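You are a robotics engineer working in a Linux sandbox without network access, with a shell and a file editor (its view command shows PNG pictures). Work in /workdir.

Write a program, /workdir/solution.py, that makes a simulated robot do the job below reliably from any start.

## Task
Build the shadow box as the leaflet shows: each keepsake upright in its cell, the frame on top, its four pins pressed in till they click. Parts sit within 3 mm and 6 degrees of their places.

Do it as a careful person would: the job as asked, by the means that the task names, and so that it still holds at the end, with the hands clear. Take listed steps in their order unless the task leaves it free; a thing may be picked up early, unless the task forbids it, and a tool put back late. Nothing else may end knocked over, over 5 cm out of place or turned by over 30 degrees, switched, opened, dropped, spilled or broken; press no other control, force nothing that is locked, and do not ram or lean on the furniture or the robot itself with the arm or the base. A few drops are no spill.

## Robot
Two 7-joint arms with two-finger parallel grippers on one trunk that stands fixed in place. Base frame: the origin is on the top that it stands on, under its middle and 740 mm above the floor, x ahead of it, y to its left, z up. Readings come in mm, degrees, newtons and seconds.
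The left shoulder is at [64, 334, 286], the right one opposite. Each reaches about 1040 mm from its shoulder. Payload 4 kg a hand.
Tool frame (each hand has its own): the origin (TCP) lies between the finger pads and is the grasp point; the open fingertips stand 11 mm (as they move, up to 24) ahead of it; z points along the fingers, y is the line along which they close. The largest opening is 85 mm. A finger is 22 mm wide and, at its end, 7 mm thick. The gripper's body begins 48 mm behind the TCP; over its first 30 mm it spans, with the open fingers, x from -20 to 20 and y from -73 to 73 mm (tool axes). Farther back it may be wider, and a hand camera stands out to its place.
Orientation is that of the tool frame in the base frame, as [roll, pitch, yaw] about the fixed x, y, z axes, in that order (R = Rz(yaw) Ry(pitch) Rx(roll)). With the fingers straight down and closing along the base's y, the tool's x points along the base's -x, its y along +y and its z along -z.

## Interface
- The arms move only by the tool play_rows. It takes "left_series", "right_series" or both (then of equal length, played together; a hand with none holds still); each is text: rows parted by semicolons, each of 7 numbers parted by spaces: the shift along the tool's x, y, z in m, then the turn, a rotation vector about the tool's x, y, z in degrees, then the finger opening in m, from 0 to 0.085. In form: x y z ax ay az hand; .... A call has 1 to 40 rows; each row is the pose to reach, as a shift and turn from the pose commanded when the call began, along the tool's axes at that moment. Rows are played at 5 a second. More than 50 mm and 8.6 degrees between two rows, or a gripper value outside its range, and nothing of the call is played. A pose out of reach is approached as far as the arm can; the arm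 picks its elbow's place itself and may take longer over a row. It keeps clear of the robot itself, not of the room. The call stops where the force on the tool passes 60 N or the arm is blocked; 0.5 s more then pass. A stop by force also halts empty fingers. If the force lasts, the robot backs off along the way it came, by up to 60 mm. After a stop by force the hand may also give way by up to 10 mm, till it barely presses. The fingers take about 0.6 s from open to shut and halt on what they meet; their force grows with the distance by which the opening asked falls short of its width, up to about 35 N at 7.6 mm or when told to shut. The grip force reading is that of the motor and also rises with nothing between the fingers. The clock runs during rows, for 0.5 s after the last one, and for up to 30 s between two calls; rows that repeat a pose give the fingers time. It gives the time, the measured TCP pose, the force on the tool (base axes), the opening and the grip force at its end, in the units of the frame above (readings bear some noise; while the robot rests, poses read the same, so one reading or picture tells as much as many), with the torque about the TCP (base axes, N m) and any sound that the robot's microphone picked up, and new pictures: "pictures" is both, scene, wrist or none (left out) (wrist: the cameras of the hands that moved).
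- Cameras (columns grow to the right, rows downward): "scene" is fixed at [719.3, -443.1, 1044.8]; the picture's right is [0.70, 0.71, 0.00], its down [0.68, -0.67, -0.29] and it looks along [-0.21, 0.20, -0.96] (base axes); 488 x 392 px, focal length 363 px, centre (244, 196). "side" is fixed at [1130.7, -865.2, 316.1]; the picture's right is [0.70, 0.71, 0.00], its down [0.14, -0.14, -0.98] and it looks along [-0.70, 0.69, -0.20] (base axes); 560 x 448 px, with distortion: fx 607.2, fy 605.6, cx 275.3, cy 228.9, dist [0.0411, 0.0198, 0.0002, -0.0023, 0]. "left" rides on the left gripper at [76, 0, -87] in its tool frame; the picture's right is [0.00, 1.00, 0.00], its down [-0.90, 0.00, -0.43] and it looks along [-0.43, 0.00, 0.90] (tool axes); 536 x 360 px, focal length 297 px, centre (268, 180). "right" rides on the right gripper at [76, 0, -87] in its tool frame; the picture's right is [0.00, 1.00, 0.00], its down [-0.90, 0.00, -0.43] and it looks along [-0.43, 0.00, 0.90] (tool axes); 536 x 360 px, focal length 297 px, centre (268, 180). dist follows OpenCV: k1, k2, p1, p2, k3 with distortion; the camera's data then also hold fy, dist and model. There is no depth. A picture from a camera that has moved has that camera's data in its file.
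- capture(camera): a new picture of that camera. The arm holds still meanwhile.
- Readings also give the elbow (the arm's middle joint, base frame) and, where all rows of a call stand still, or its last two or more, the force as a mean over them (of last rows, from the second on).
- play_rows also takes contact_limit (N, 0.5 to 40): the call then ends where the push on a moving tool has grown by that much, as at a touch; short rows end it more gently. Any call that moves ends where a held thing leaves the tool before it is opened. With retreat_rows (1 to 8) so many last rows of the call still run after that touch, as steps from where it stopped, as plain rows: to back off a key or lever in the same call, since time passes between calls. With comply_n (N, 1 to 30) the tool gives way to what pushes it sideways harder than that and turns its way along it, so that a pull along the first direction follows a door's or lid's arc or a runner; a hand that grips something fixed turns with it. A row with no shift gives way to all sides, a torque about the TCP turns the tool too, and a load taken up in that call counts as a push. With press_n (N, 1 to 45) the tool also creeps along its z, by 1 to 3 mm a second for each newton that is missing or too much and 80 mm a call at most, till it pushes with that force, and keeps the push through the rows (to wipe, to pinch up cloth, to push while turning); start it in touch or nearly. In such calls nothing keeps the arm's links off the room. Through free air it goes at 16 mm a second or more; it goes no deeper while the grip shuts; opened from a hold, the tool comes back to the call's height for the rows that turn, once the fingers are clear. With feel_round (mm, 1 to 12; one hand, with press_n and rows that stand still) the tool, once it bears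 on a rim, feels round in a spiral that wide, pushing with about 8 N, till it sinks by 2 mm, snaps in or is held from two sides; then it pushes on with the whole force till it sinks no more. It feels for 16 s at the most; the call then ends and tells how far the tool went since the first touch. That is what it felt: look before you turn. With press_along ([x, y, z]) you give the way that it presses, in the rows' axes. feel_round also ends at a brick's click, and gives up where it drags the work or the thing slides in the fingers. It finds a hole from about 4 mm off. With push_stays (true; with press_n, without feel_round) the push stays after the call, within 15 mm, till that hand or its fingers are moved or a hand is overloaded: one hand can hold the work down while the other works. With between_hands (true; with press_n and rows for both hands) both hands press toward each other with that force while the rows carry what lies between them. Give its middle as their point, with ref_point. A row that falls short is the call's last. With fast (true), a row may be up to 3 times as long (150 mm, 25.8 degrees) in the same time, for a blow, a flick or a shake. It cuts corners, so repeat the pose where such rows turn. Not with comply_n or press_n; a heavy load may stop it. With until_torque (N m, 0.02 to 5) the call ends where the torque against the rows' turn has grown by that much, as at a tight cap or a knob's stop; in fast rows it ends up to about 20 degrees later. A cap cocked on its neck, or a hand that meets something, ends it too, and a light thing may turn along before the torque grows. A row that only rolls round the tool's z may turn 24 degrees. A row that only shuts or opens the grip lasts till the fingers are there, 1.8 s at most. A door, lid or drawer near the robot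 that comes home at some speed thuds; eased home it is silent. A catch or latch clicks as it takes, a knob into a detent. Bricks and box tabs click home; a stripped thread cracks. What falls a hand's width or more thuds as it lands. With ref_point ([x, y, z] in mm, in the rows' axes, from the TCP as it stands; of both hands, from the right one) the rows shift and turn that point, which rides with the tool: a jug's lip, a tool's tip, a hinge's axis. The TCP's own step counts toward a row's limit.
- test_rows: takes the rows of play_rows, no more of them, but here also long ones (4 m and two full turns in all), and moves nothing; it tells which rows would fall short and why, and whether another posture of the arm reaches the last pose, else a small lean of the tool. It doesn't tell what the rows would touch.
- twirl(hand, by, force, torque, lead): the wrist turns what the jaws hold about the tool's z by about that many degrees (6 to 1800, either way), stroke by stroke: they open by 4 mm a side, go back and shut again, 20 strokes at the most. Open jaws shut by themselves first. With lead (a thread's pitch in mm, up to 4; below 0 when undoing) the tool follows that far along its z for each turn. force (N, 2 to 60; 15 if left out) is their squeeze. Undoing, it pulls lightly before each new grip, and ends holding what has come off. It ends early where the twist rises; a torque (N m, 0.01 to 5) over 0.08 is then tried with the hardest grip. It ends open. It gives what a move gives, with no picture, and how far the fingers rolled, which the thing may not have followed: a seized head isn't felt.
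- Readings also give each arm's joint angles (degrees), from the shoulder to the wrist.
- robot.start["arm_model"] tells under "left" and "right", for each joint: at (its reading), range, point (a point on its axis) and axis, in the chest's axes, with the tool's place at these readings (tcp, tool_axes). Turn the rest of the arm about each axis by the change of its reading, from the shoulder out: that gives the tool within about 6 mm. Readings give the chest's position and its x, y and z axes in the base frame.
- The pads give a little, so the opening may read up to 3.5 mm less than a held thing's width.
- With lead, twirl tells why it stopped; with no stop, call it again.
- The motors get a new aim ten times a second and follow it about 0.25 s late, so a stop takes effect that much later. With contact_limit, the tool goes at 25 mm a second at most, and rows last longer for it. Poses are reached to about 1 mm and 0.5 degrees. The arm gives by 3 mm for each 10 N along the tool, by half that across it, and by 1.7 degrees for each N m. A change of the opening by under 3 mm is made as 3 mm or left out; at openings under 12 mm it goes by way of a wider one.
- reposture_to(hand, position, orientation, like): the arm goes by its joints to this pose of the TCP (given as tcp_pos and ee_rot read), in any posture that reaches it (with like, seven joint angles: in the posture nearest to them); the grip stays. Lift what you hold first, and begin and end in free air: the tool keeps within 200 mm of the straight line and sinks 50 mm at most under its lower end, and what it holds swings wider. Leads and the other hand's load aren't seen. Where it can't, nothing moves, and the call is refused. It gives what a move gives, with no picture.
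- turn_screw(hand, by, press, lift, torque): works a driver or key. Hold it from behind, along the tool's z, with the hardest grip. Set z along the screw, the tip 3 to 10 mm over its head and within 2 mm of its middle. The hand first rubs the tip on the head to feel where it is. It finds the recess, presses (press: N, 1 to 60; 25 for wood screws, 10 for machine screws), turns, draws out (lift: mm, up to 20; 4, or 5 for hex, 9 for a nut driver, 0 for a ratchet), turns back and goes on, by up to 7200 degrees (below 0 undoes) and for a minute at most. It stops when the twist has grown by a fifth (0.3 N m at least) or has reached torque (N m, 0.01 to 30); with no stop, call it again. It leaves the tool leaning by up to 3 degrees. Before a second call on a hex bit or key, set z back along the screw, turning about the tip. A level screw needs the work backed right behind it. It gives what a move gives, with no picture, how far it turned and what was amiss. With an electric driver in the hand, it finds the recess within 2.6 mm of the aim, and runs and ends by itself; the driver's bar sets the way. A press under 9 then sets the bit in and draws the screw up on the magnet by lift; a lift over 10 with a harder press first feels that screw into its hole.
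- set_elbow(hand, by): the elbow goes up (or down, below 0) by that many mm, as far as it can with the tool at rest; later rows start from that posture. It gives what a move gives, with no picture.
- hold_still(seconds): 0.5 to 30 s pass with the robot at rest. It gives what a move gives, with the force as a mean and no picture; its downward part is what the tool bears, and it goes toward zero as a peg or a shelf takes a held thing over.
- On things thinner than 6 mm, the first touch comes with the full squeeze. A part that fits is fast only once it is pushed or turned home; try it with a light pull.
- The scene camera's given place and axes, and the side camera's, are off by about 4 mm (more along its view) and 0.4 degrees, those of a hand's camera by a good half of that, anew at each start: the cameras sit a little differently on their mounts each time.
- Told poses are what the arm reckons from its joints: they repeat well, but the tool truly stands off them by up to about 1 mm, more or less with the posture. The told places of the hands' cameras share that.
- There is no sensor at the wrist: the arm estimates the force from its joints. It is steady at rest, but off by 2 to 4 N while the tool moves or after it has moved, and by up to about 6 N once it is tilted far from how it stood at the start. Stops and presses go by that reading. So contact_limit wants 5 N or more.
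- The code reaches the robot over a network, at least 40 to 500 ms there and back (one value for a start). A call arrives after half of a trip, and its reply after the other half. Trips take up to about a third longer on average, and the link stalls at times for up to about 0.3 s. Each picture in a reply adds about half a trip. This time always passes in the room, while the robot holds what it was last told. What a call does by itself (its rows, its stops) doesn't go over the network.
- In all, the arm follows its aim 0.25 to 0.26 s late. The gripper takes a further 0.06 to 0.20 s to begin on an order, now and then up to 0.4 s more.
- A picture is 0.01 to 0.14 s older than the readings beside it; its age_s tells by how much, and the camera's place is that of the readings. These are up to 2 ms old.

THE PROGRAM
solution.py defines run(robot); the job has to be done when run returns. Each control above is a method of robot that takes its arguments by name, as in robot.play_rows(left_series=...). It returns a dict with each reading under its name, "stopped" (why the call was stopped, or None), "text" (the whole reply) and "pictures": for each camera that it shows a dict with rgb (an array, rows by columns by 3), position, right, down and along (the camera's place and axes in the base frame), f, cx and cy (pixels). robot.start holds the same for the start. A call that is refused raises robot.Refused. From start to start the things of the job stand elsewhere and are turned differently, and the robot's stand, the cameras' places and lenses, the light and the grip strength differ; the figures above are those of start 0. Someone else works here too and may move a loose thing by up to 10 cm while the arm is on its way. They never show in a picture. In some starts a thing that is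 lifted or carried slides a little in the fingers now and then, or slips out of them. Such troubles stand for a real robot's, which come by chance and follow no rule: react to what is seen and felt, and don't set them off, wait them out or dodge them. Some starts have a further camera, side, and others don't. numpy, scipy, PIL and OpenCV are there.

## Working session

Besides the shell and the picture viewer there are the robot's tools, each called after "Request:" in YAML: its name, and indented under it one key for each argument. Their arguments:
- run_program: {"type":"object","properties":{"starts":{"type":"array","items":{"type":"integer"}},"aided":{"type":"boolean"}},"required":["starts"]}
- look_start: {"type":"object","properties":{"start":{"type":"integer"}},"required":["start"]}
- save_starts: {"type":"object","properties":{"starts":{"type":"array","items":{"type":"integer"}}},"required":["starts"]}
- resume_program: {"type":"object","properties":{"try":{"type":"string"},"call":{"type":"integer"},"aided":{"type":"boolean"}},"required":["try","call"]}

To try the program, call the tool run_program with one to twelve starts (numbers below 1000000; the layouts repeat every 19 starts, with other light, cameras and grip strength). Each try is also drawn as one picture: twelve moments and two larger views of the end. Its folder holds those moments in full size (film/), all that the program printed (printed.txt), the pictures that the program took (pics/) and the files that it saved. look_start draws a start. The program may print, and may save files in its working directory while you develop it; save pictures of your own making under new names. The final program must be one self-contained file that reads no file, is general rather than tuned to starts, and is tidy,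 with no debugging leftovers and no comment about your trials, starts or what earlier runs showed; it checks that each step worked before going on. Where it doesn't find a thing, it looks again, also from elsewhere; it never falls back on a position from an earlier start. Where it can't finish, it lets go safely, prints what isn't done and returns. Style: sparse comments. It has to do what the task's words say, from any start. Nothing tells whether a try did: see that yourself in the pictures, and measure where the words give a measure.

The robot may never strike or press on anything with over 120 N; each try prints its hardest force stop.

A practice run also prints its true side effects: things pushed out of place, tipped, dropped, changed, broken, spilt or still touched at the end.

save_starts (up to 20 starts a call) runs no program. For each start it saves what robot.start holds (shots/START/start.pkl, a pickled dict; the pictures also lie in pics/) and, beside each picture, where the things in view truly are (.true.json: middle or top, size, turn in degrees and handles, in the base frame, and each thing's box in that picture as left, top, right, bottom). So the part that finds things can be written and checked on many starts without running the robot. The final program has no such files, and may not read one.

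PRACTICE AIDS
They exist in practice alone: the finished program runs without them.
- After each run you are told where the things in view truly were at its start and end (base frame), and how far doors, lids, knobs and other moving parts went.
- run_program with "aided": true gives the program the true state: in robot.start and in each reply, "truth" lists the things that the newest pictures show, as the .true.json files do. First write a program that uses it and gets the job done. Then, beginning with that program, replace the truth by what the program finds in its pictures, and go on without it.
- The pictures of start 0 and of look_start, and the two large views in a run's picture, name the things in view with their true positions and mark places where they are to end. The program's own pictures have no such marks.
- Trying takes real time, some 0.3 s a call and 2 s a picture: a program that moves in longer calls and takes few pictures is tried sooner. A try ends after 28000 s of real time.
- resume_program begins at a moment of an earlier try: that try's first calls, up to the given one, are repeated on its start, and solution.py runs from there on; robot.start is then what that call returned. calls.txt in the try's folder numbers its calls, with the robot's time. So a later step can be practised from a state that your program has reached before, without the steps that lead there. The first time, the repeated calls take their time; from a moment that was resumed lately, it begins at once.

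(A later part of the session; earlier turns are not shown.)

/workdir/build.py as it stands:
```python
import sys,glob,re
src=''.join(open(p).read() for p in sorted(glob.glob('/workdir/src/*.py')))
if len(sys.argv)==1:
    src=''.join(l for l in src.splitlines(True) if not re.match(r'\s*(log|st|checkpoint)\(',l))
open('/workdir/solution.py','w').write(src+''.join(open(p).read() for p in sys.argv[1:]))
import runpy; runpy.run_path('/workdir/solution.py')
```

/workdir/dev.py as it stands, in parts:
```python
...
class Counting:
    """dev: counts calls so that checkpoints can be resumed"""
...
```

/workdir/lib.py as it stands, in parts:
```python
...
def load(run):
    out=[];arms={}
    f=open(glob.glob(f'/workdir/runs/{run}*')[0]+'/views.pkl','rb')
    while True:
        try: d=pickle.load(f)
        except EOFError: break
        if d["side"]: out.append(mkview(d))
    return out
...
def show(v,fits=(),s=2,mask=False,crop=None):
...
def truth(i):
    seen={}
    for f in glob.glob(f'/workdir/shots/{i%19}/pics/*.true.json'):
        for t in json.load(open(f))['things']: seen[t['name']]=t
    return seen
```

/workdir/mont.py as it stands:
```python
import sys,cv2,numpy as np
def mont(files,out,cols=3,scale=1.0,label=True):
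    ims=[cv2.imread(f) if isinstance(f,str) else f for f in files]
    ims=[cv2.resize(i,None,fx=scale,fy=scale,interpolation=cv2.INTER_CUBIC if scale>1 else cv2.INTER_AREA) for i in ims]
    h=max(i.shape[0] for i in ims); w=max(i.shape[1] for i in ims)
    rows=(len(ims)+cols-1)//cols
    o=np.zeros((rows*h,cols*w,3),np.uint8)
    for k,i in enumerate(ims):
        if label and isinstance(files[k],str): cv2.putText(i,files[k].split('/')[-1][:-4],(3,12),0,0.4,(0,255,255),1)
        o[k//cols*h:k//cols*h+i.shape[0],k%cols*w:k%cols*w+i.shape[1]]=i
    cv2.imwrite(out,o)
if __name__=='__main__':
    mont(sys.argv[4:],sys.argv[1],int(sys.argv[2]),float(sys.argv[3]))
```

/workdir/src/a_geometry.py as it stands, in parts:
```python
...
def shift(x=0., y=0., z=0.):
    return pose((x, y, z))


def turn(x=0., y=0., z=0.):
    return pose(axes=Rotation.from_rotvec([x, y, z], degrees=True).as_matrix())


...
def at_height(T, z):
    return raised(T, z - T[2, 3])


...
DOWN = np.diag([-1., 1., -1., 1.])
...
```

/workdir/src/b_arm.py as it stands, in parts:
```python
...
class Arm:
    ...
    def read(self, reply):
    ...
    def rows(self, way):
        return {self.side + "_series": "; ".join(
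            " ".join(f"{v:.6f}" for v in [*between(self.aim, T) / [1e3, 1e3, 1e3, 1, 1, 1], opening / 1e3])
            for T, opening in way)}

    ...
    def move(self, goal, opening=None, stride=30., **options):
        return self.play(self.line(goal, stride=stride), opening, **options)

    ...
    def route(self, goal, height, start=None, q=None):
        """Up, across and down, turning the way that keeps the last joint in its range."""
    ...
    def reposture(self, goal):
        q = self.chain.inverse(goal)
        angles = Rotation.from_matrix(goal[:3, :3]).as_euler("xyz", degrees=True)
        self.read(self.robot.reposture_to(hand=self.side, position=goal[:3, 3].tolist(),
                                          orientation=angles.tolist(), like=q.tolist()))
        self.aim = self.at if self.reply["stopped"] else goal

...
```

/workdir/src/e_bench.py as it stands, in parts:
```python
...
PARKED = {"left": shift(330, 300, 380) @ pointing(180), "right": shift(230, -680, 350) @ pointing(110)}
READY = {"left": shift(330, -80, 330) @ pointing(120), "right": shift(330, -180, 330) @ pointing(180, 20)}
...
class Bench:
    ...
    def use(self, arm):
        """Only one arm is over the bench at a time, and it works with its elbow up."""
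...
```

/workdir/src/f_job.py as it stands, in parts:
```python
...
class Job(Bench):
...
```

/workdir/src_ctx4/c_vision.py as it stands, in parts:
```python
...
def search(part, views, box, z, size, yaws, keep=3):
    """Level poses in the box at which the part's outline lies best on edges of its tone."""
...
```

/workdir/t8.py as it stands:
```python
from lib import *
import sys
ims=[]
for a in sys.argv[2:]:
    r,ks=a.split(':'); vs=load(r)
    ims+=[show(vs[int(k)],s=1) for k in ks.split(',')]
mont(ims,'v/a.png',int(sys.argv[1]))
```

View /workdir/v/a.png

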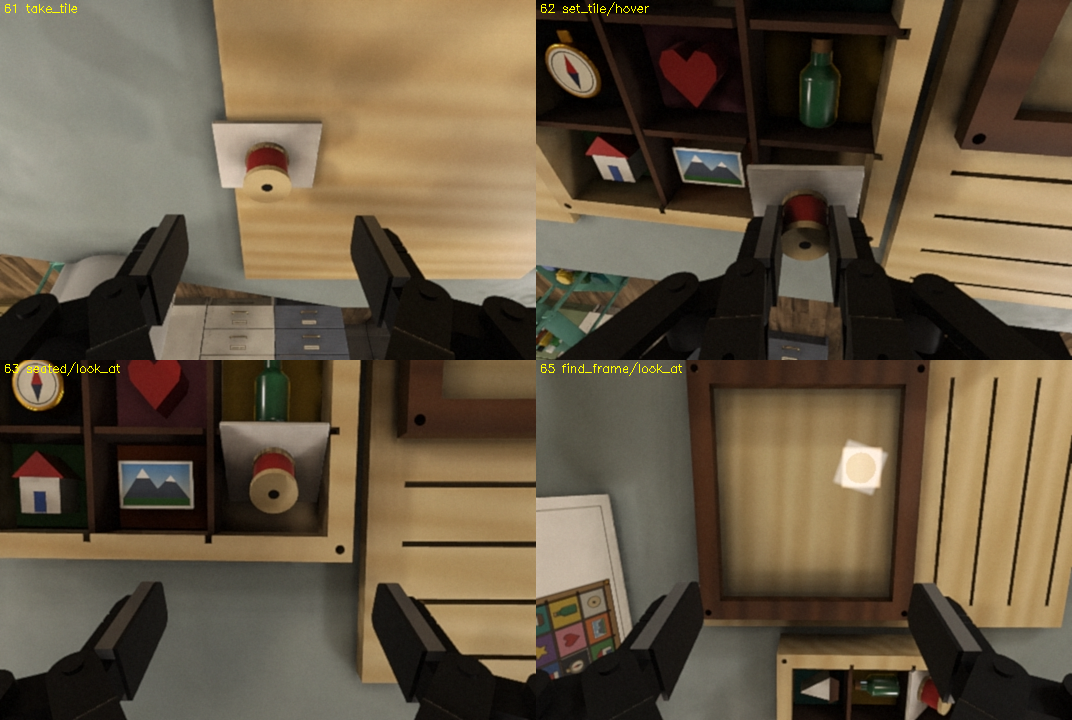

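```bash
cd /workdir && awk '/STEP the lighthouse/{f=1} f' runs/034_start13/log.txt | cut -c1-200 | head -16; awk '/does not stay in sight/{f=1} f' runs/034_start6/log.txt | grep -v test_rows | cut -c1-220 | head -40; grep -h "seated" runs/034_start*/log.txt | grep -v "#" | awk '{print $(NF-2), $(NF-1), $NF}' | sort -n | tr '\n' ';'
```

```text
STEP the lighthouse 252.30
  located [ 246.5 -203.2    8.7   -3.     0.6] 0.74
  plan left 0.80 0.00 19
    #31 take_tile l call 141
  seen [ 221.8 -208.3    9.8    1.7    0.3] 0.88 0.89 0.99
  plan left 0.50 0.00 19
    #32 take_tile l call 144
  seen [ 221.9 -208.5    9.9    1.6    0.1] 0.91 0.91 1.00
   gripped at [ 222.5 -210.7   36.8] err [-0.7 -0.5  0.3 -0.  -0.3  0.2] F [-1.1  0.4 -0.2] w 17.60  
    #33 set_tile/hover l call 150
  in hand [-0.15 -0.92  0.16 -0.97  0.91  1.44] 1.00 43.00 17.60
  case moved [ 0.17 -1.84 -0.66  0.13] 0.97 67.00 [0.06 0.15 0.07]
   entered at [ 383.8 -139.    53.7] err [-1.  -0.4  0.7 -0.1 -0.   0.1] F [-1.2  1.6 -0.7] w 17.60  
   down 0 at [ 384.  -139.5   35.3] err [-0.5 -0.6  0.6 -0.1 -0.   0.1] F [0.3 1.4 0.8] w 17.60  
    #34 seated/look_at l call 157
  case moved [-1.66  2.32  0.36  0.84] 0.90 66.59 [0.21 0.12 0.04]
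SETBACK a pin the case does not stay in sight
   recover at [ 527.  -213.1  186.6] err [ 0.1 -0.2 -0.  -0.1  0.  -0. ] F [-1.  -0.6 -0.7] w 12.90  
STEP a pin 841.30
    #97 pin_views/scan r call 461
board [ 299.4 -174.4    7.9    0.3    0. ] 1.00 150.00
pins [(False, 386.0, -24.0, 7.0, -160, 0.62), (False, 118.0, -57.0, 6.0, 166, 0.6), (False, 191.0, -63.0, 14.0, 93, 0.43)]
  plan right 13.94 0.67 13
    #98 look_at_pin/look_at r call 464
  close [(False, 386.4, -23.8, 6.5, -156, 0.84)]
  plan right 12.53 0.67 13
    #99 take_pin r call 467
  two views [ 1.12  0.06 -0.13  1.02 -9.79 -0.  ] 0.80
   in the way at [399.8 -18.8  52.2] err [ 0.6  1.  -0.2 -0.2  0.1  0.2] F [-1.  -0.6  2.6] w 18.40 stopped in row 3 (right hand): the force on the tool changed by as muc 
SETBACK a pin something is in the way of the fingers
   recover at [399.8 -18.8  52.2] err [ 0.6  1.  -0.2 -0.2  0.1  0.2] F [-1.  -0.6  2.6] w 18.40 stopped in row 3 (right hand): the force on the tool changed by as muc 
STEP a pin 869.90
    #100 pin_views/scan r call 474
board [ 299.1 -165.5    8.     2.6    0. ] 1.00 153.83
pins [(False, 118.0, -57.0, 6.0, 163, 0.59), (False, 385.0, 14.0, 6.0, -178, 0.53), (False, 186.0, -59.0, 14.0, 97, 0.45)]
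  plan right 1.56 0.00 13
    #101 look_at_pin/look_at r call 477
  close [(False, 118.3, -55.7, 6.3, 169, 0.79)]
  plan left 5.00 0.00 13
    #102 take_pin l call 491
  two views [-4.47 -0.09 -3.06 -0.25 -5.15  0.  ] 0.84
   in the way at [120.  -55.7  24.4] err [-0.6 -0.3 -0.   0.  -0.   0.2] F [1.7 0.3 2.2] w 17.70 stopped in row 5 (left hand): the force on the tool changed by as much 
SETBACK a pin something is in the way of the fingers
   recover at [120.  -55.7  24.4] err [-0.6 -0.3 -0.   0.  -0.   0.2] F [1.7 0.3 2.2] w 17.70 stopped in row 5 (left hand): the force on the tool changed by as much 
STEP a pin 912.40
    #103 pin_views/scan r call 501
board [ 299.2 -165.5    8.     2.7    0. ] 1.00 154.00
pins [(False, 118.0, -57.0, 6.0, 165, 0.63), (False, 386.0, 14.0, 6.0, -180, 0.53), (False, 186.0, -60.0, 14.0, 94, 0.44)]
  plan right 1.36 0.00 13
    #104 look_at_pin/look_at r call 504
  close [(False, 118.1, -55.9, 6.3, 170, 0.79)]
  plan left 5.00 0.00 13
    #105 take_pin l call 518
  two views [-4.49 -0.11 -2.57 -0.91 -5.13  0.  ] 0.84
   in the way at [121.  -56.1  24.5] err [ 0.2 -0.3  0.   0.1 -0.1  0.1] F [ 2.9 -0.5  3.5] w 18.00 stopped in row 5 (left hand): the force on the tool changed by as much 
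SETBACK a pin something is in the way of the fingers
0.00 0.06 0.08;0.02 0.87 0.14;0.07 0.94 0.40;0.09 0.46 0.47;0.10 0.75 0.43;0.10 0.92 0.08;0.10 0.95 0.39;0.11 0.92 0.39;0.12 0.91 0.04;0.14 0.65 0.65;0.15 0.87 0.32;0.16 0.79 0.19;0.16 0.88 0.15;0.19 0.85 0.18;0.21 0.89 0.16;0.22 0.68 0.15;0.22 0.83 0.19;0.22 0.96 0.15;0.24 0.95 0.16;0.28 0.95 0.39;0.31 0.89 0.30;0.32 0.88 0.04;0.35 0.53 0.39;0.36 0.79 0.39;0.37 0.40 0.79;0.37 0.84 0.21;0.38 0.95 0.03;0.39 0.75 0.03;0.39 0.95 0.14;0.41 0.91 0.03;0.44 0.95 0.08;0.47 0.86 0.33;0.47 0.94 0.14;0.50 0.83 0.40;0.68 0.99 0.99;0.81 0.97 0.97;
```

```bash
cd /workdir && awk '$1>=146 && $1<=162' runs/034_start13/trace.txt | cut -c1-260; awk '/STEP the lighthouse/{f=1} f' runs/034_start13/log.txt | cut -c1-200 | sed -n 16,24p; cat > t9.py <<'E'
from lib import *
import sys
ims=[]
for a in sys.argv[2:]:
    r,k,c=a.split(':'); v=load(r)[int(k)]; c=[int(x) for x in c.split(',')]
    ims.append(show(v,s=c[4] if len(c)>4 else 2,crop=c[:4]))
mont(ims,'v/a.png',int(sys.argv[1]))
E
rm -f v/a.png; python3 t9.py 2 034_start13:33:140,120,400,320 034_start13:34:20,130,280,330
```

```text
146 274.4 left at [ 222.2 -210.3   35.3] rot [179.9, 0.3, -88.1] q [ 59.7  54.3 -25.5  78.9  26.   52.9  -3.6] F [-1.1 -0.3  0.1] w 31.2 []
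147 276.0 left at [ 222.5 -210.7   36.8] rot [179.9, 0.2, -88.6] q [ 59.6  54.3 -25.7  78.8  26.   53.1  -3.1] F [-1.1  0.4 -0.2] w 17.6 []
148 277.5 left at [ 221.8 -211.    52.2] rot [179.9, 0.2, -88.6] q [ 59.4  52.9 -26.2  78.3  25.4  54.8  -2.7] F [-1.6 -1.1 -1.5] w 17.6 []
149 279.9 left at [ 382.4 -136.8   78. ] rot [-173.0, -6.7, -86.6] q [ 42.1  45.7 -24.9  89.   31.2  42.8   5.4] F [-1.8  2.1 -0.6] w 17.6 []
151 281.1 left at [ 381.7 -138.5   71.3] rot [-172.0, -6.0, -87.7] q [ 43.4  46.3 -23.9  89.1  32.4  42.4   4.8] F [-1.6  1.2  0.2] w 17.6 []
152 285.1 left at [ 383.8 -139.    53.7] rot [-179.2, 1.0, -87.4] q [ 42.   53.7 -27.   76.6  27.4  56.7  12.5] F [-1.2  1.6 -0.7] w 17.6 []
153 287.1 left at [ 384.  -139.5   35.3] rot [-179.2, 1.0, -87.4] q [ 42.4  55.2 -26.3  77.1  28.   54.6  12. ] F [0.3 1.4 0.8] w 17.6 []
154 288.4 left at [ 384.5 -139.3   35.4] rot [-179.1, 1.0, -87.3] q [ 42.4  55.2 -26.2  77.1  28.1  54.6  11.9] F [1.  1.9 0.4] w 22.8 []
155 291.4 left at [ 383.3 -139.6   78.6] rot [-179.2, 1.0, -87.4] q [ 41.9  51.7 -27.5  75.6  26.3  59.5  13.3] F [-2.1 -0.3  0.7] w 22.8 []
156 293.1 left at [383.2 -83.6  68.5] rot [179.8, -20.2, -89.8] q [ 19.3  45.4 -37.3 104.7  28.2  24.1  21.1] F [ 0.1 -0.3 -0.4] w 85.2 []
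158 294.4 left at [383.  -83.7  68.3] rot [179.8, -20.2, -89.8] q [ 19.3  45.4 -37.3 104.7  28.2  24.1  21.1] F [ 0.1 -0.3 -0.5] w 85.2 []
159 296.0 left at [383.4 -83.   93.5] rot [179.9, -20.1, -89.8] q [ 17.6  43.1 -40.  103.8  26.5  27.8  22.1] F [-2.7  1.5 -3.3] w 85.2 []
160 298.4 left at [329.6 -79.6 329. ] rot [-179.8, -0.1, -60.0] q [ 36.7  28.7 -35.1  69.6  16.3  86.3  -9.4] F [-0.9 -0.4  0.3] w 85.2 []
161 301.9 left at [330.6 298.9 379.6] rot [180.0, 0.1, -0.3] q [-3.6 -5.4 -8.5 98.2 -0.9 87.3 -4.6] F [-2.5 -1.  -0.8] w 85.2 []
162 306.0 right at [ 329.8 -180.9  329.8] rot [179.8, -20.0, -0.1] q [-44.8 -27.9 -52.1 114.4 -20.9  64.1  -1.8] F [2.  0.6 1.8] w 16.0 []
  case moved [-1.66  2.32  0.36  0.84] 0.90 66.59 [0.21 0.12 0.04]
  seated [-0. -0. -0.] 0.00 0.06 0.08
SETBACK the lighthouse it does not lie in its cell
   recover at [383.2 -83.6  68.5] err [-0.4  0.3  0.7 -0.1  0.2 -0.1] F [ 0.1 -0.3 -0.4] w 85.20  
STEP the lighthouse 296.00
    #35 <genexpr>/scan r call 165
board [ 218.5 -175.3    7.9    4.8    0. ] 0.68 101.10
  located [ 134.9 -304.2    8.9 -144.7    0.2] 0.25
  plan left 6.52 2.00 39.50
```

View /workdir/v/a.png

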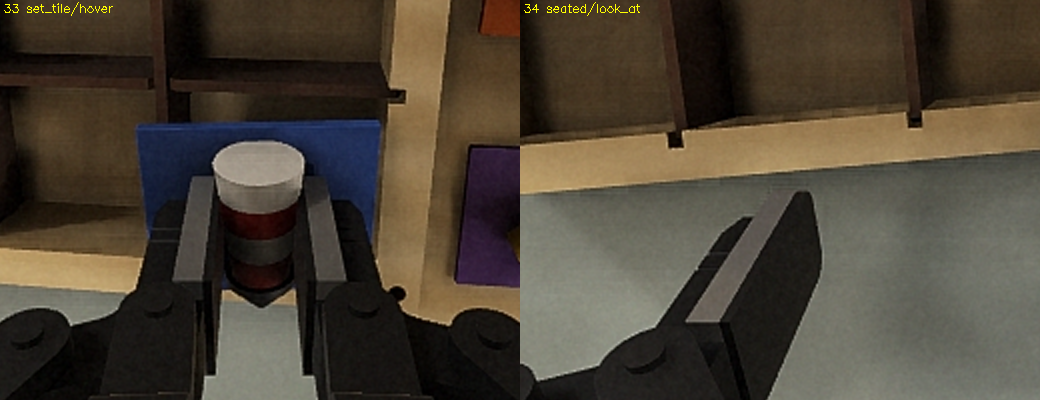

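```bash
cd /workdir && rm -f v/a.png; python3 t9.py 1 034_start13:34:280,130,536,360,3
```

```text
(no output)
```

View /workdir/v/a.png

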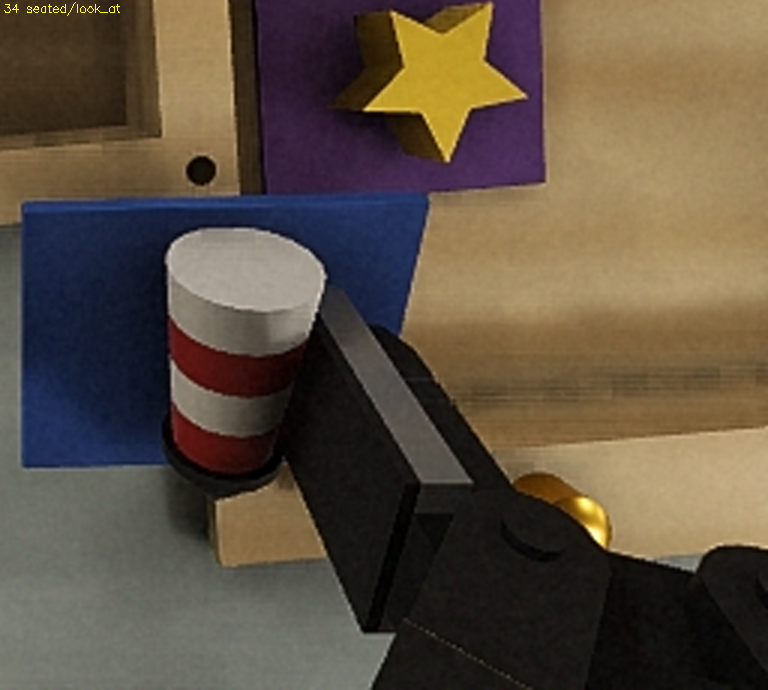

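```bash
cd /workdir && grep -n -B14 -m1 "would meet\|did not get\|fall short" runs/034_start8/log.txt | cut -c1-200 | tail -20; grep -n "SETBACK" runs/034_start8/log.txt | cut -c1-200; grep -n -m3 -B4 "meet the robot" runs/034_start8/trace.txt | cut -c1-420 | head -14; python3 - <<'E'
import pickle
s=pickle.load(open('/workdir/shots/0/start.pkl','rb'))
print(s['arm_model']['right']['range'])
E
```

```text
129-    #38 set_tile/hover r call 175
130-  in hand [-0.33  2.33 -5.62  3.7  -4.43  0.54] 0.83 35.00 26.60
131-  case moved [-0.97  0.2  -0.12  0.07] 0.95 95.33 [0.07 0.08 0.04]
132-   entered at [ 434.9 -130.1   63.8] err [-0.7 -0.1 -0.2  0.1  0.1  0.1] F [-0.3  1.5  1.9] w 26.60  
133-   down 7 at [ 434.4 -130.2   52.1] err [-0.7  0.4 -0.1  0.   0.1  0.1] F [0.  1.4 0. ] w 26.60  
134-    #39 seated/look_at r call 182
135-  case moved [ 0.67 -1.63  0.11  0.12] 1.00 112.72 [0.08 0.04 0.03]
136-  seated [ 0.69 -0.8  -0.25] 0.39 0.75 0.03
137-    cp 12 call 182
138-STEP the boat 367.70
139-  located [ 153.8 -320.2    8.9  -69.     0.9] 0.67
140-  plan left 3.67 1.00 25.60
141-    #40 take_tile l call 188
142-  seen [ 136.  -324.     9.   -62.7   13.9] 0.68 0.75 0.91
143:  test_rows left hand would fall short: row 2, 3 (row 2: the arm would meet the robot's body; short by 17.0 mm and 7.0 degrees; another posture of the arm reaches the last pose)
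150:SETBACK the boat it did not come up
153:SETBACK the boat the left hand did not get where it was sent
156:SETBACK the boat the left hand did not get where it was sent
159:SETBACK the boat the left hand did not get where it was sent
162:SETBACK the boat the left hand did not get where it was sent
145-193 388.5 left at [ 143.1 -326.    69. ] rot [-165.5, 32.2, 35.9] q [ 68.8  67.2   3.9  46.4 -38.5  78.6 -86.7] F [-0.1  0.  -0.9] w 69.9 []
146-195 389.8 left at [ 143.3 -326.    64. ] rot [-165.5, 32.2, 35.9] q [ 68.7  67.6   3.8  46.5 -38.4  78.2 -86.4] F [0.4 0.1 0. ] w 38.1 ["stopped in row 2 (left hand): the arm was blocked (arm near the robot's body); the commanded pose is now the measured one"]
147-196 391.6 left at [ 143.7 -326.9   36.9] rot [-165.6, 32.3, 35.9] q [ 68.6  69.9   3.5  46.5 -38.6  76.2 -85. ] F [ 0.1 -1.6  0.8] w 38.1 []
148-197 393.3 left at [ 143.9 -326.7   36.5] rot [-165.5, 32.2, 35.9] q [ 68.6  70.    3.5  46.5 -38.6  76.3 -85.1] F [ 0.2 -1.5  0.5] w 25.9 []
149:198 394.3 left at [ 143.9 -326.6   40. ] rot [-165.5, 32.2, 35.9] q [ 68.6  69.6   3.5  46.5 -38.5  76.5 -85.2] F [-0.2 -0.9 -0.3] w 25.9 ["left hand out of reach, approached as far as the arm can: row 2 (row 2: the arm would meet the robot's body; short by 5.0 mm and 0.0 degrees)"]
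150-199 395.3 left at [ 143.7 -325.6   36.4] rot [-166.2, 32.3, 36.1] q [ 68.6  69.1   3.4  48.4 -38.8  74.7 -84.5] F [ 1.2 -2.1  0.5] w 25.9 []
151-200 397.0 left at [ 143.8 -325.8   35.7] rot [-166.1, 32.3, 36.1] q [ 68.6  69.2   3.4  48.4 -38.8  74.6 -84.5] F [ 1.8 -1.5  0.4] w 30.7 []
152:201 397.8 left at [ 143.8 -325.8   37.7] rot [-166.1, 32.3, 36.1] q [ 68.6  69.    3.4  48.4 -38.8  74.8 -84.6] F [ 1.8 -0.4 -0.7] w 30.7 ["left hand out of reach, approached as far as the arm can: row 1 (row 1: the arm would meet the robot's body; short by 3.0 mm and 0.0 degrees)"]
153:202 398.8 left at [ 143.8 -325.9   37.6] rot [-166.1, 32.3, 36.1] q [ 68.6  69.    3.4  48.4 -38.8  74.8 -84.6] F [ 1.8 -0.3 -0.6] w 30.7 ["left hand out of reach, approached as far as the arm can: row 1 (row 1: the arm would meet the robot's body; short by 29.0 mm and 0.0 degrees)"]
[[-175.0, 175.0], [-126.0, 126.0], [-175.0, 175.0], [2.0, 145.0], [-175.0, 175.0], [-117.0, 117.0], [-175.0, 175.0]]
```

```bash
cd /workdir && for s in 4 9 12 15 18 19; do echo "== $s"; grep "SETBACK" runs/034_start$s/log.txt | cut -c1-150; done; grep -h "test_rows" runs/034*/log.txt | sed 's/.*(row [0-9]*: //; s/; short by.*degrees//' | sort | uniq -c; awk '/STEP the star/{f=1} f' runs/034_start19/log.txt | cut -c1-200 | head -14
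```

```text
== 4
SETBACK a long divider it is no longer where it was
SETBACK a long divider it does not go into its grooves
SETBACK a long divider it is not to be seen
SETBACK a long divider it is not to be seen
SETBACK a long divider it is not to be seen
SETBACK a long divider it is not to be seen
== 9
SETBACK a long divider it is not to be seen
SETBACK a long divider it is not to be seen
SETBACK a long divider it is not to be seen
SETBACK a long divider it is not to be seen
SETBACK a long divider it is not to be seen
== 12
SETBACK a long divider it does not go into its grooves
SETBACK a long divider it is not to be seen
SETBACK a long divider it is not to be seen
SETBACK a long divider it is not to be seen
SETBACK a long divider it is not to be seen
== 15
SETBACK a long divider it is no longer where it was
SETBACK a long divider it is no longer where it was
SETBACK a long divider it does not go into its grooves
SETBACK a long divider it is not to be seen
SETBACK a long divider it is not to be seen
SETBACK a long divider it is not to be seen
SETBACK a long divider it is not to be seen
SETBACK a long divider it is not to be seen
== 18
SETBACK a short divider the case is not to be seen
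SETBACK a short divider the case is not to be seen
SETBACK a short divider it is no longer where it was
SETBACK a short divider the case is not to be seen
SETBACK a short divider it does not sit in the fingers as it should
== 19
SETBACK the star it was not gripped
SETBACK the boat the left hand did not get where it was sent
SETBACK the boat the left hand did not get where it was sent
SETBACK the boat the left hand did not get where it was sent
SETBACK the boat the left hand did not get where it was sent
SETBACK the boat the left hand did not get where it was sent
      1 joint 4 at its end (1 is at the shoulder); another posture of the arm reaches the last po
     23 joint 4 at its end (1 is at the shoulder); another posture of the arm reaches the last pose)
     49 joint 4, 7 at its end (1 is at the shoulder); another posture of the arm reaches the last pose)
      1 joint 6, 7 at its end (1 is at the shoulder); another posture of the arm reaches 
      3 joint 6, 7 at its end (1 is at the shoulder); another posture of the arm reaches the last po
      1 joint 6, 7 at its end (1 is at the shoulder); another posture of the arm reaches the last pose
    136 joint 6, 7 at its end (1 is at the shoulder); another posture of the arm reaches the last pose)
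      2 joint 7 at its end (1 is at the shoulder); another posture of the arm reaches the last pose)
      1 the arm would meet the other arm; another posture of the arm reaches the las
      3 the arm would meet the other arm; another posture of the arm reaches the last pos
      3 the arm would meet the other arm; another posture of the arm reaches the last pose)
      1 the arm would meet the robot's body; another posture of the arm reache
      7 the arm would meet the robot's body; another posture of the arm reaches the last pose)
STEP the star 334.70
  located [ 348.3 -108.7    9.3   -4.9    0. ] 0.48
  plan right 20.62 0.00 28.50
    #35 take_tile r call 163
  seen [289.8 -90.   20.9 -79.2  18.9] 0.97 0.99 0.98
  test_rows right hand would fall short: row 7, 8, 9, 10, 11, 14, 15, 16 (row 7: joint 6, 7 at its end (1 is at the shoulder); short by 2.0 mm and 42.0 degrees; another posture of the arm reaches the 
  test_rows right hand would fall short: row 10, 11, 12, 13 (row 10: joint 6, 7 at its end (1 is at the shoulder); short by 6.0 mm and 49.0 degrees; another posture of the arm reaches the last pose)
  test_rows right hand would fall short: row 8, 9, 10, 15, 16, 17 (row 8: joint 6, 7 at its end (1 is at the shoulder); short by 2.0 mm and 43.0 degrees; another posture of the arm reaches the last po
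  test_rows right hand would fall short: row 10, 11, 12, 13 (row 10: joint 6, 7 at its end (1 is at the shoulder); short by 7.0 mm and 52.0 degrees; another posture of the arm reaches the last pose)
  plan right 8.22 1.00 27.10
    #36 take_tile r call 170
  seen [290.4 -83.2  33.  -85.3   6. ] 0.58 0.58 1.00
  test_rows right hand would fall short: row 7, 8, 12, 13, 14 (row 7: joint 6, 7 at its end (1 is at the shoulder); short by 2.0 mm and 27.0 degrees; another posture of the arm reaches the last pose)
  test_rows right hand would fall short: row 9, 10, 11 (row 9: joint 6, 7 at its end (1 is at the shoulder); short by 7.0 mm and 54.0 degrees; another posture of the arm reaches the last pose)
```

```bash
cd /workdir && awk '/STEP the star/{f=1} f' runs/034_start19/log.txt | grep -v test_rows | cut -c1-200 | head -34; rm -f v/a.png; python3 t8.py 2 034_start19:0,35,36,38
```

```text
STEP the star 334.70
  located [ 348.3 -108.7    9.3   -4.9    0. ] 0.48
  plan right 20.62 0.00 28.50
    #35 take_tile r call 163
  seen [289.8 -90.   20.9 -79.2  18.9] 0.97 0.99 0.98
  plan right 8.22 1.00 27.10
    #36 take_tile r call 170
  seen [290.4 -83.2  33.  -85.3   6. ] 0.58 0.58 1.00
  plan left 1.82 0.00 28.50
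    #37 take_tile l call 182
  seen [278.3 -76.9  36.6 -85.9   1.1] 0.46 0.48 0.97
  plan right 1.32 0.00 28.50
    #38 take_tile r call 188
  seen [272.6 -76.5  40.3  94.    0.2] 0.48 0.48 1.00
  plan right 1.02 0.00 28.50
    #39 take_tile r call 192
  seen [271.5 -75.9  39.6  94.1   1. ] 0.53 0.53 1.00
   gripped at [268.3 -75.7  69.4] err [-0.3  0.4  0.9  0.1  0.   0.1] F [ 0.7 -0.3  1.6] w 19.80  
SETBACK the star it was not gripped
   recover at [268.3 -75.7  69.4] err [-0.3  0.4  0.9  0.1  0.   0.1] F [ 0.7 -0.3  1.6] w 19.80  
STEP the star 413.50
    #40 <genexpr>/scan r call 200
board [ 203.1 -168.7    8.    10.9    0. ] 0.55 81.90
  located [286.2 -85.    8.6   3.7   0.4] 0.35
  plan right 1.20 0.00 28.50
    #41 take_tile r call 203
  seen [286.4 -83.9   9.5   4.2   0.5] 0.86 0.89 0.97
   gripped at [286.3 -80.5  40.4] err [-0.3  0.  -0.2  0.1  0.1 -0.1] F [-0.2 -0.4  2.1] w 27.70  
    #42 set_tile/hover r call 209
  in hand [-0.14  0.32 -3.44  3.53 -0.94 -0.1 ] 0.98 41.00 27.40
  case moved [ 0.47 -0.27 -0.59  0.36] 0.94 88.47 [0.07 0.08 0.04]
   entered at [ 418.1 -100.2   60.6] err [-0.6 -0.   0.5  0.2  0.  -0.2] F [-0.4  0.2  1. ] w 27.40  
   down 8 at [ 417.9 -100.5   49.9] err [-0.4  0.2  0.   0.2  0.  -0.2] F [-0.2  1.3  2.4] w 27.40  
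    #43 seated/look_at r call 216
```

View /workdir/v/a.png

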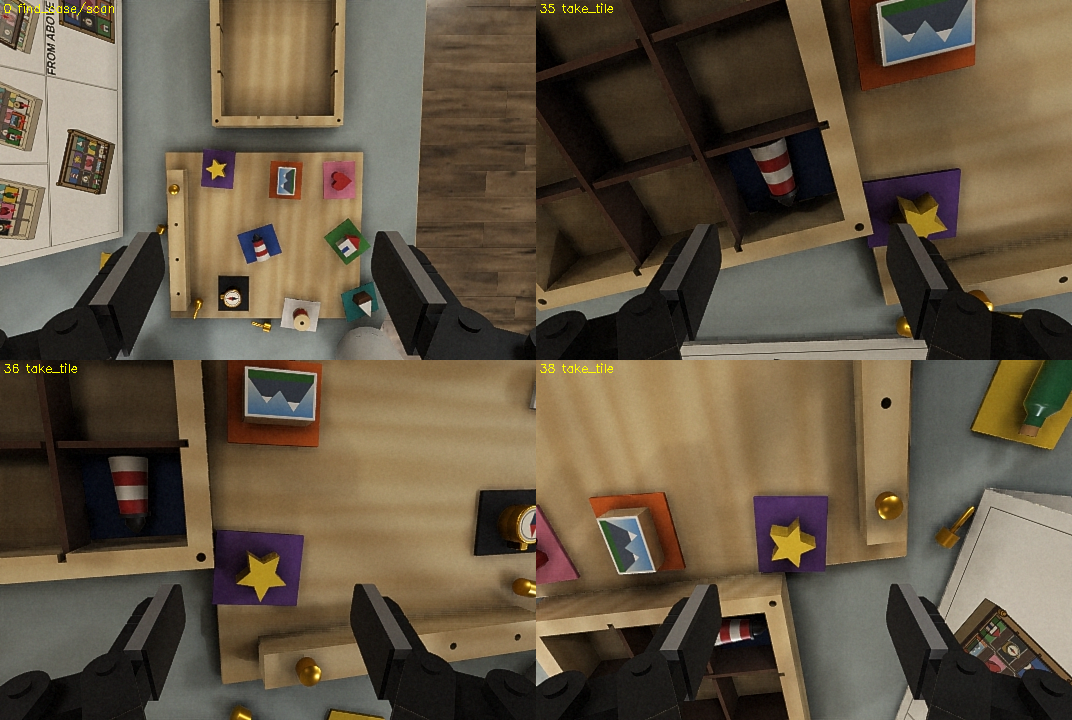

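```bash
cd /workdir && grep -h -o "stopped[^]]*left the tool[^]]*" runs/*/trace.txt | head -2; cat > exp.py <<'E'
def run(robot):
    job = Job(Counting(robot))
    job.left.move(at_height(job.left.aim, 380))
    job.left.reposture(PARKED["left"]); job.right.reposture(READY["right"]); job.working = job.right
    arm = job.left
    job.use(arm)
    def probe(arm, post, heading, yaw, lean, roll, opening, z):
        d = np.array([np.cos(np.radians(heading)), np.sin(np.radians(heading))])
        R = turn(z=heading) @ turn(y=lean) @ turn(z=yaw) @ DOWN
        rs = np.arange(190, 30, -6)
        way = arm.route(shift(*(post + d * rs[0]), z) @ R, 100)[::-5][::-1]
        n = len(way)
        way += [shift(*(post + d * r), z) @ R for r in rs[1:]]
        text = robot.test_rows(**arm.rows([(T, opening) for T in way[:40]]))["text"]
        m = re.search(r"\(row (\d+): ([^;]*)", text)
        if not m: return 'ok'
        k = int(m.group(1)) - n
        return f"{rs[max(k,0)] if k >= 0 else -1}{'' if 'body' in m.group(2) else '?'}"
    for name, post, heading in (('right', job.posts[1], 30), ('trunk', job.posts[2], -50)):
        for yaw, lean, opening in ((180, 0, 20), (180, 20, 20), (180, 35, 20), (180, 35, 70), (90, 0, 20), (90, 0, 70), (90, 30, 30), (0, 20, 20)):
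            print(name, yaw, lean, opening, [probe(arm, post, heading, yaw, lean, 0, opening, z) for z in (25, 40, 60, 92, 150)])
E
python3 build.py dev.py exp.py; python3 - <<'E'
exec(open('/workdir/lib.py').read())
for i in range(19):
    t=truth(i)
    print(i,[(n,int(np.hypot(v['centre'][0]-64,v['centre'][1]+334))) for n,v in t.items() if 'centre' in v and np.hypot(v['centre'][0]-64,v['centre'][1]+334)<125], [(n,int(np.hypot(v['centre'][0],v['centre'][1]))) for n,v in t.items() if 'centre' in v and np.hypot(v['centre'][0],v['centre'][1])<170])
E
```

```text
stopped in row 8 (right hand): the held thing left the tool; the commanded pose is now the measured one'
stopped in row 9 (right hand): the held thing left the tool; the commanded pose is now the measured one'
0 [('boat tile', 87), ('spool tile', 124)] [('corner pin', 160)]
1 [('boat tile', 97)] []
2 [('boat tile', 111), ('corner pin', 123)] [('compass tile', 142)]
3 [('boat tile', 111)] [('bottle tile', 152)]
4 [('boat tile', 124)] []
5 [('boat tile', 106)] []
6 [] []
7 [('boat tile', 109)] []
8 [('boat tile', 93), ('spool tile', 121)] []
9 [('boat tile', 111)] [('compass tile', 149)]
10 [('boat tile', 108)] [('bottle tile', 167)]
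11 [('boat tile', 111)] [('compass tile', 153)]
12 [('boat tile', 111)] [('corner pin', 145)]
13 [('boat tile', 99)] [('compass tile', 130)]
14 [('boat tile', 111)] []
15 [('boat tile', 111)] []
16 [] []
17 [('boat tile', 119)] []
18 [('boat tile', 115)] []
```

Request:
run_program:
  starts: [0]

```text
start 0: the program ran to its end; ended at 28 s after 86 calls; force stops 0; side effects: none; picture: runs/035_start0/film.png
truly, at the start (base frame, mm): keepsake case middle [508.0, -192.0, 18.0], turned 0.0 degrees; lighthouse tile middle [239.0, -167.0, 19.0], turned -72.0 degrees; star tile middle [349.0, -108.0, 17.0], turned -5.0 degrees; boat tile middle [150.0, -320.0, 17.0], turned 105.0 degrees; compass tile middle [163.0, -128.0, 17.0], turned -1.0 degrees; heart tile middle [333.0, -282.0, 18.0], turned 2.0 degrees; bottle tile middle [196.0, 47.0, 10.0], turned -98.0 degrees; house tile middle [242.0, -296.0, 18.0], turned -141.0 degrees; photo tile middle [333.0, -205.0, 17.0], turned -3.0 degrees; spool tile middle [130.0, -228.0, 20.0], turned -99.0 degrees; long divider middle [746.0, -340.0, 17.0], turned 0.0 degrees; short divider middle [746.0, -274.0, 17.0], turned 0.0 degrees; long divider middle [746.0, -307.0, 17.0], turned 0.0 degrees; short divider middle [746.0, -241.0, 17.0], turned 0.0 degrees; glazed frame middle [737.0, -95.0, 20.0], turned -7.0 degrees; corner pin middle [142.0, -74.0, 15.0], turned 168.0 degrees
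truly, at the end (base frame, mm): keepsake case middle [508.0, -192.0, 18.0], turned 0.0 degrees; lighthouse tile middle [239.0, -167.0, 19.0], turned -72.0 degrees; star tile middle [349.0, -108.0, 17.0], turned -5.0 degrees; boat tile middle [150.0, -320.0, 17.0], turned 105.0 degrees; compass tile middle [163.0, -128.0, 17.0], turned -1.0 degrees; heart tile middle [333.0, -282.0, 18.0], turned 2.0 degrees; bottle tile middle [196.0, 47.0, 10.0], turned -98.0 degrees; house tile middle [242.0, -296.0, 18.0], turned -141.0 degrees; photo tile middle [333.0, -205.0, 17.0], turned -3.0 degrees; spool tile middle [130.0, -228.0, 20.0], turned -99.0 degrees; long divider middle [746.0, -340.0, 17.0], turned 0.0 degrees; short divider middle [746.0, -274.0, 17.0], turned 0.0 degrees; long divider middle [746.0, -307.0, 17.0], turned 0.0 degrees; short divider middle [746.0, -241.0, 17.0], turned 0.0 degrees; glazed frame middle [737.0, -95.0, 20.0], turned -7.0 degrees; corner pin middle [142.0, -74.0, 15.0], turned 168.0 degrees
right 180 0 20 ['106?', '106', '106', '106', '112?']
right 180 20 20 ['70', '70', '70', '70', '76?']
right 180 35 20 ['46', '52', '52', '52', '52?']
right 180 35 70 ['46', '52', '52', '52', '52?']
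right 90 0 20 ['124', '124', '124', '124', '124']
right 90 0 70 ['124', '124', '124', '124', '124']
right 90 30 30 ['100', '100', '100', '100', '100']
right 0 20 20 ['106', '106', '106', '106', '112?']
trunk 180 0 20 ['64', '64', '58', '52', '40']
trunk 180 20 20 ['40', '40', 'ok', 'ok', 'ok']
trunk 180 35 20 ['40', '40', 'ok', 'ok', 'ok']
trunk 180 35 70 ['40', '40', 'ok', 'ok', 'ok']
trunk 90 0 20 ['106', '106', '100', '82', '70']
trunk 90 0 70 ['106', '106', '100', '82', '70']
trunk 90 30 30 ['100', '76', '76', '58', '52']
trunk 0 20 20 ['64', '58', '58', '46', 'ok']
```

```bash
cd /workdir && cat > exp.py <<'E'
def run(robot):
    for w in (23, 30, 22, 30, 21, 30, 20, 30, 19, 30, 18, 30, 17, 30, 15):
        r = robot.play_rows(right_series="; ".join([f"0 0 0 0 0 0 {w/1000}"] * 3))
        if w < 30: print(w, r["right_grip_width"], r["right_grip_force"], [l for l in r["text"].split("\n") if "heard" in l])
E
python3 build.py dev.py exp.py
```

```text
(no output)
```

Request:
resume_program:
  try: "034_start6"
  call: 307

```text
start 6: the program ran to its end; ended at 598 s after 15 calls; force stops 0; side effects: sb spool broken; sb spool is still touched; picture: runs/036_start6/film.png
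truly, at the start (base frame, mm): keepsake case middle [555.0, -192.0, 18.0], turned 0.0 degrees; lighthouse tile middle [298.0, -205.0, 19.0], turned -3.0 degrees; star tile middle [414.0, -114.0, 17.0], turned 106.0 degrees; boat tile middle [191.0, -311.0, 18.0], turned -146.0 degrees; compass tile middle [274.0, -107.0, 17.0], turned 112.0 degrees; heart tile middle [383.0, -282.0, 18.0], turned 2.0 degrees; bottle tile middle [297.0, 30.0, 10.0], turned 70.0 degrees; house tile middle [298.0, -282.0, 18.0], turned 1.0 degrees; photo tile middle [409.0, -203.0, 17.0], turned -97.0 degrees; spool tile middle [193.0, -168.0, 20.0], turned 180.0 degrees; long divider middle [785.0, -331.0, 17.0], turned 0.0 degrees; short divider middle [785.0, -265.0, 17.0], turned 0.0 degrees; long divider middle [785.0, -298.0, 17.0], turned 0.0 degrees; short divider middle [785.0, -232.0, 17.0], turned 0.0 degrees; glazed frame middle [785.0, -121.0, 20.0], turned 0.0 degrees; corner pin middle [223.0, -52.0, 27.0], turned -90.0 degrees
truly, at the end (base frame, mm): keepsake case middle [560.0, -184.0, 18.0], turned 0.0 degrees; lighthouse tile middle [503.0, -134.0, 17.0], turned 0.0 degrees; star tile middle [562.0, -130.0, 28.0], turned 0.0 degrees; boat tile middle [619.0, -134.0, 16.0], turned 0.0 degrees; compass tile middle [501.0, -184.0, 15.0], turned 0.0 degrees; heart tile middle [561.0, -183.0, 16.0], turned 0.0 degrees; bottle tile middle [620.0, -184.0, 16.0], turned -1.0 degrees; house tile middle [501.0, -234.0, 16.0], turned -1.0 degrees; photo tile middle [560.0, -234.0, 15.0], turned 0.0 degrees; spool tile middle [193.0, -168.0, 20.0], turned 180.0 degrees; long divider middle [560.0, -209.0, 19.0], turned 0.0 degrees; short divider middle [590.0, -184.0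, 19.0], turned 90.0 degrees; long divider middle [561.0, -158.0, 19.0], turned 0.0 degrees; short divider middle [531.0, -184.0, 19.0], turned 90.0 degrees; glazed frame middle [785.0, -121.0, 20.0], turned 0.0 degrees; corner pin middle [223.0, -52.0, 27.0], turned -90.0 degrees
23 23.5 1.2 []
22 22.4 0.8 []
21 22.1 2.9 ['heard: crack']
20 21.8 4.4 []
19 21.8 6.0 []
18 21.8 12.8 []
17 21.8 14.5 []
15 21.1 20.3 []
```

```bash
cd /workdir && awk '/STEP the spool/{f=1} f' runs/034_start5/log.txt | cut -c1-200 | head -8; awk '/STEP the spool/{f=1} f' runs/034_start14/log.txt | cut -c1-200 | head -9; awk '/STEP the star/{f=1} f' runs/034_start6/log.txt | cut -c1-200 | head -16; rm -f v/a.png; python3 t9.py 3 034_start6:61:200,110,340,220,3 034_start6:62:200,150,340,280,3 034_start6:63:180,20,360,190,3
```

```text
STEP the spool 583.30
  located [ 116.1 -199.7    8.3 -142.8    1.9] 0.66
  plan left 3.46 1.00 24
    #66 take_tile l call 319
  seen [  86.7 -201.5    8.5   42.1   11.3] 0.90 0.92 0.98
  plan left 4.61 2.00 24
    #67 take_tile l call 322
  seen [  86.1 -202.9    9.2   42.    13.4] 0.95 0.95 1.00
STEP the spool 616.10
  located [ 116.  -200.3    8.6 -154.     1.4] 0.70
  plan left 1.71 0.00 24
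    #61 take_tile l call 308
  seen [ 119.1 -198.6    9.8 -155.1   12. ] 0.96 0.98 0.99
  test_rows left hand would fall short: row 9, 10, 11, 12, 13, 14 (row 9: joint 7 at its end (1 is at the shoulder); short by 24.0 mm and 150.0 degrees; another posture of the arm reaches the last pos
  test_rows left hand would fall short: row 4, 5, 6, 7, 8, 9, 10, 11 (row 4: the arm would meet the other arm; short by 0.0 mm and 5.0 degrees; another posture of the arm reaches the last pose)
  test_rows left hand would fall short: row 5, 6, 7, 8, 9, 10, 11, 12, 13, 14, 15, 16 (row 5: the arm would meet the other arm; short by 0.0 mm and 32.0 degrees; another posture of the arm reaches the
  test_rows left hand would fall short: row 6, 7, 8, 9, 10, 11, 12, 13, 14, 15, 16, 17 (row 6: the arm would meet the other arm; short by 28.0 mm and 7.0 degrees; another posture of the arm reaches th
STEP the star 289.90
  located [ 415.6 -113.     8.6  106.9    0.4] 0.50
  test_rows right hand would fall short: row 10, 11, 12, 13 (row 10: joint 6, 7 at its end (1 is at the shoulder); short by 5.0 mm and 30.0 degrees; another posture of the arm reaches the last pose)
  test_rows right hand would fall short: row 10, 11, 12, 13 (row 10: joint 6, 7 at its end (1 is at the shoulder); short by 4.0 mm and 28.0 degrees; another posture of the arm reaches the last pose)
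  plan right 1.74 0.00 28.50
    #35 take_tile r call 158
  seen [ 415.2 -112.2   10.   106.7    0.4] 0.90 0.91 0.99
   gripped at [ 412.2 -113.4   41.1] err [ 0.1 -0.5 -0.4 -0.2  0.1  0.3] F [ 0.1 -1.7  0.9] w 27.20  
    #36 set_tile/hover r call 164
  in hand [ 0.63 -2.09 -3.99 -4.67  0.6  -0.29] 0.97 36.00 27.20
  case moved [ 0.64 -0.04 -0.55 -0.  ] 0.98 113.00 [0.07 0.05 0.04]
   entered at [ 561.4 -127.2   68.9] err [-0.4 -0.5 -0.5 -1.9  1.7 -0.2] F [-1.3 -0.7  2.1] w 27.20 stopped in row 15 (right hand): the force on the tool changed by as mu 
    #37 set_tile/hover r call 169
  in hand [-0.08 -0.03 -0.12 -0.38 -0.33 -0.06] 0.97 36.00 27.20
  case moved [-0.27  0.83  0.16 -0.  ] 0.98 102.00 [0.07 0.05 0.04]
   entered at [ 559.9 -127.5   67.4] err [ 0.1 -0.5 -0.2 -1.2  1.3 -0.2] F [-1.5 -0.8  1.2] w 27.20 stopped in row 18 (right hand): the force on the tool changed by as mu 
```

View /workdir/v/a.png

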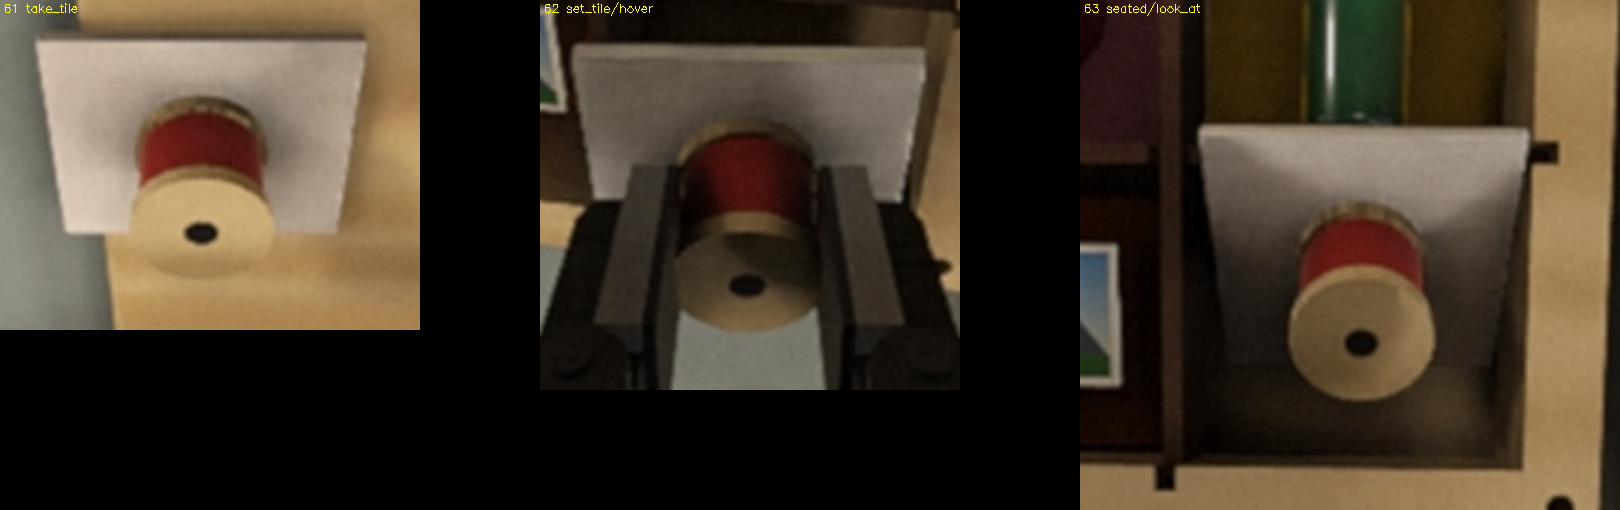

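```bash
cd /workdir && awk '$1>=322 && $1<=330' runs/034_start5/trace.txt | cut -c1-200;  awk '/STEP the star/{f=1} f' runs/034_start6/log.txt | cut -c1-200 | sed -n 17,34p; sed -i 's/right_series/left_series/; s/right_grip/left_grip/g' exp.py; python3 build.py dev.py exp.py; rm -f v/a.png; python3 t9.py 3 034_start5:68:180,130,360,300,3 034_start6:36:160,110,380,300,2 034_start6:40:160,20,380,210,2
```

```text
323 605.4 left at [  84.5 -199.2   64.2] rot [173.6, 8.0, 40.3] q [109.8  44.8  38.4 100.2 -47.2  41.4 -87.3] F [-1.9  0.5 -2.2] w 35.9 []
324 607.0 left at [  84.5 -199.5   42.4] rot [173.6, 8.0, 40.4] q [108.5  46.7  36.2 100.8 -49.4  38.8 -85.4] F [-1.5  0.8 -1.9] w 35.9 []
325 608.5 left at [  84.4 -199.4   42.5] rot [173.6, 8.0, 40.4] q [108.5  46.7  36.2 100.8 -49.4  38.8 -85.4] F [-1.6  0.7 -1.6] w 22.9 []
326 609.9 left at [  85.1 -199.1   58.2] rot [173.6, 8.0, 40.4] q [109.3  45.2  37.6 100.4 -47.6  40.6 -86.9] F [-1.3  0.1 -4.1] w 22.9 []
327 617.1 left at [ 504.4 -232.5   83.7] rot [172.9, 12.8, -175.5] q [ 57.7  72.8  -0.5  22.1  15.   85.7 115.6] F [-0.8  0.9 -1.5] w 22.9 []
329 618.1 left at [ 505.3 -232.8   81.1] rot [173.5, 8.0, -175.8] q [ 55.7  77.2  -2.5  11.6  12.6  92.9 119.5] F [-1.1  1.9 -1.3] w 22.9 []
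330 622.3 left at [ 503.7 -231.3   65. ] rot [-179.5, 15.3, -174.2] q [ 57.8  63.7   1.5  46.5  13.5  63.  111.5] F [ 2.5  0.5 -0.2] w 22.9 []
    #38 set_tile/hover r call 174
  in hand [ 0.03  0.14  0.14  0.    0.25 -0.03] 0.95 35.00 27.20
  case moved [ 0.43 -0.48 -0.22 -0.07] 0.97 100.00 [0.07 0.05 0.04]
   entered at [ 560.5 -129.6   65.4] err [-0.8  0.4 -0.2 -1.1  1.4  0.2] F [-0.7 -1.2  1.6] w 27.20 stopped in row 18 (right hand): the force on the tool changed by as mu 
    #39 set_tile/hover r call 179
  in hand [-0.16  0.57  0.61  1.14 -0.14  0.72] 0.89 33.00 27.20
  case moved [-0.17  0.11 -0.18 -0.01] 0.98 102.00 [0.07 0.05 0.04]
   entered at [ 560.6 -129.5   64.6] err [ 0.6  1.7 -3.2 -0.9  1.   0. ] F [ 0.9 -0.5  6.8] w 27.20  
   down 7 at [ 560.6 -131.    53.6] err [-0.9  1.7 -4.1 -1.1  1.1  0.1] F [-1.2 -3.4  9.6] w 27.20  
    #40 seated/look_at r call 186
  case moved [-0.01  0.15  0.37  0.03] 1.00 120.00 [0.08 0.04 0.03]
  seated [0.34 0.28 0.04] 0.10 0.75 0.43
    cp 12 call 186
STEP the boat 343.40
  located [ 192.9 -312.4    8.8   34.1    0.5] 0.77
  test_rows left hand would fall short: row 3, 4 (row 3: the arm would meet the robot's body; short by 8.0 mm and 0.0 degrees; another posture of the arm reaches the last pose)
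  test_rows left hand would fall short: row 7, 8, 9 (row 7: the arm would meet the robot's body; short by 8.0 mm and 3.0 degrees; another posture of the arm reaches the last pose)
  plan left 4.80 0.25 25.60
```

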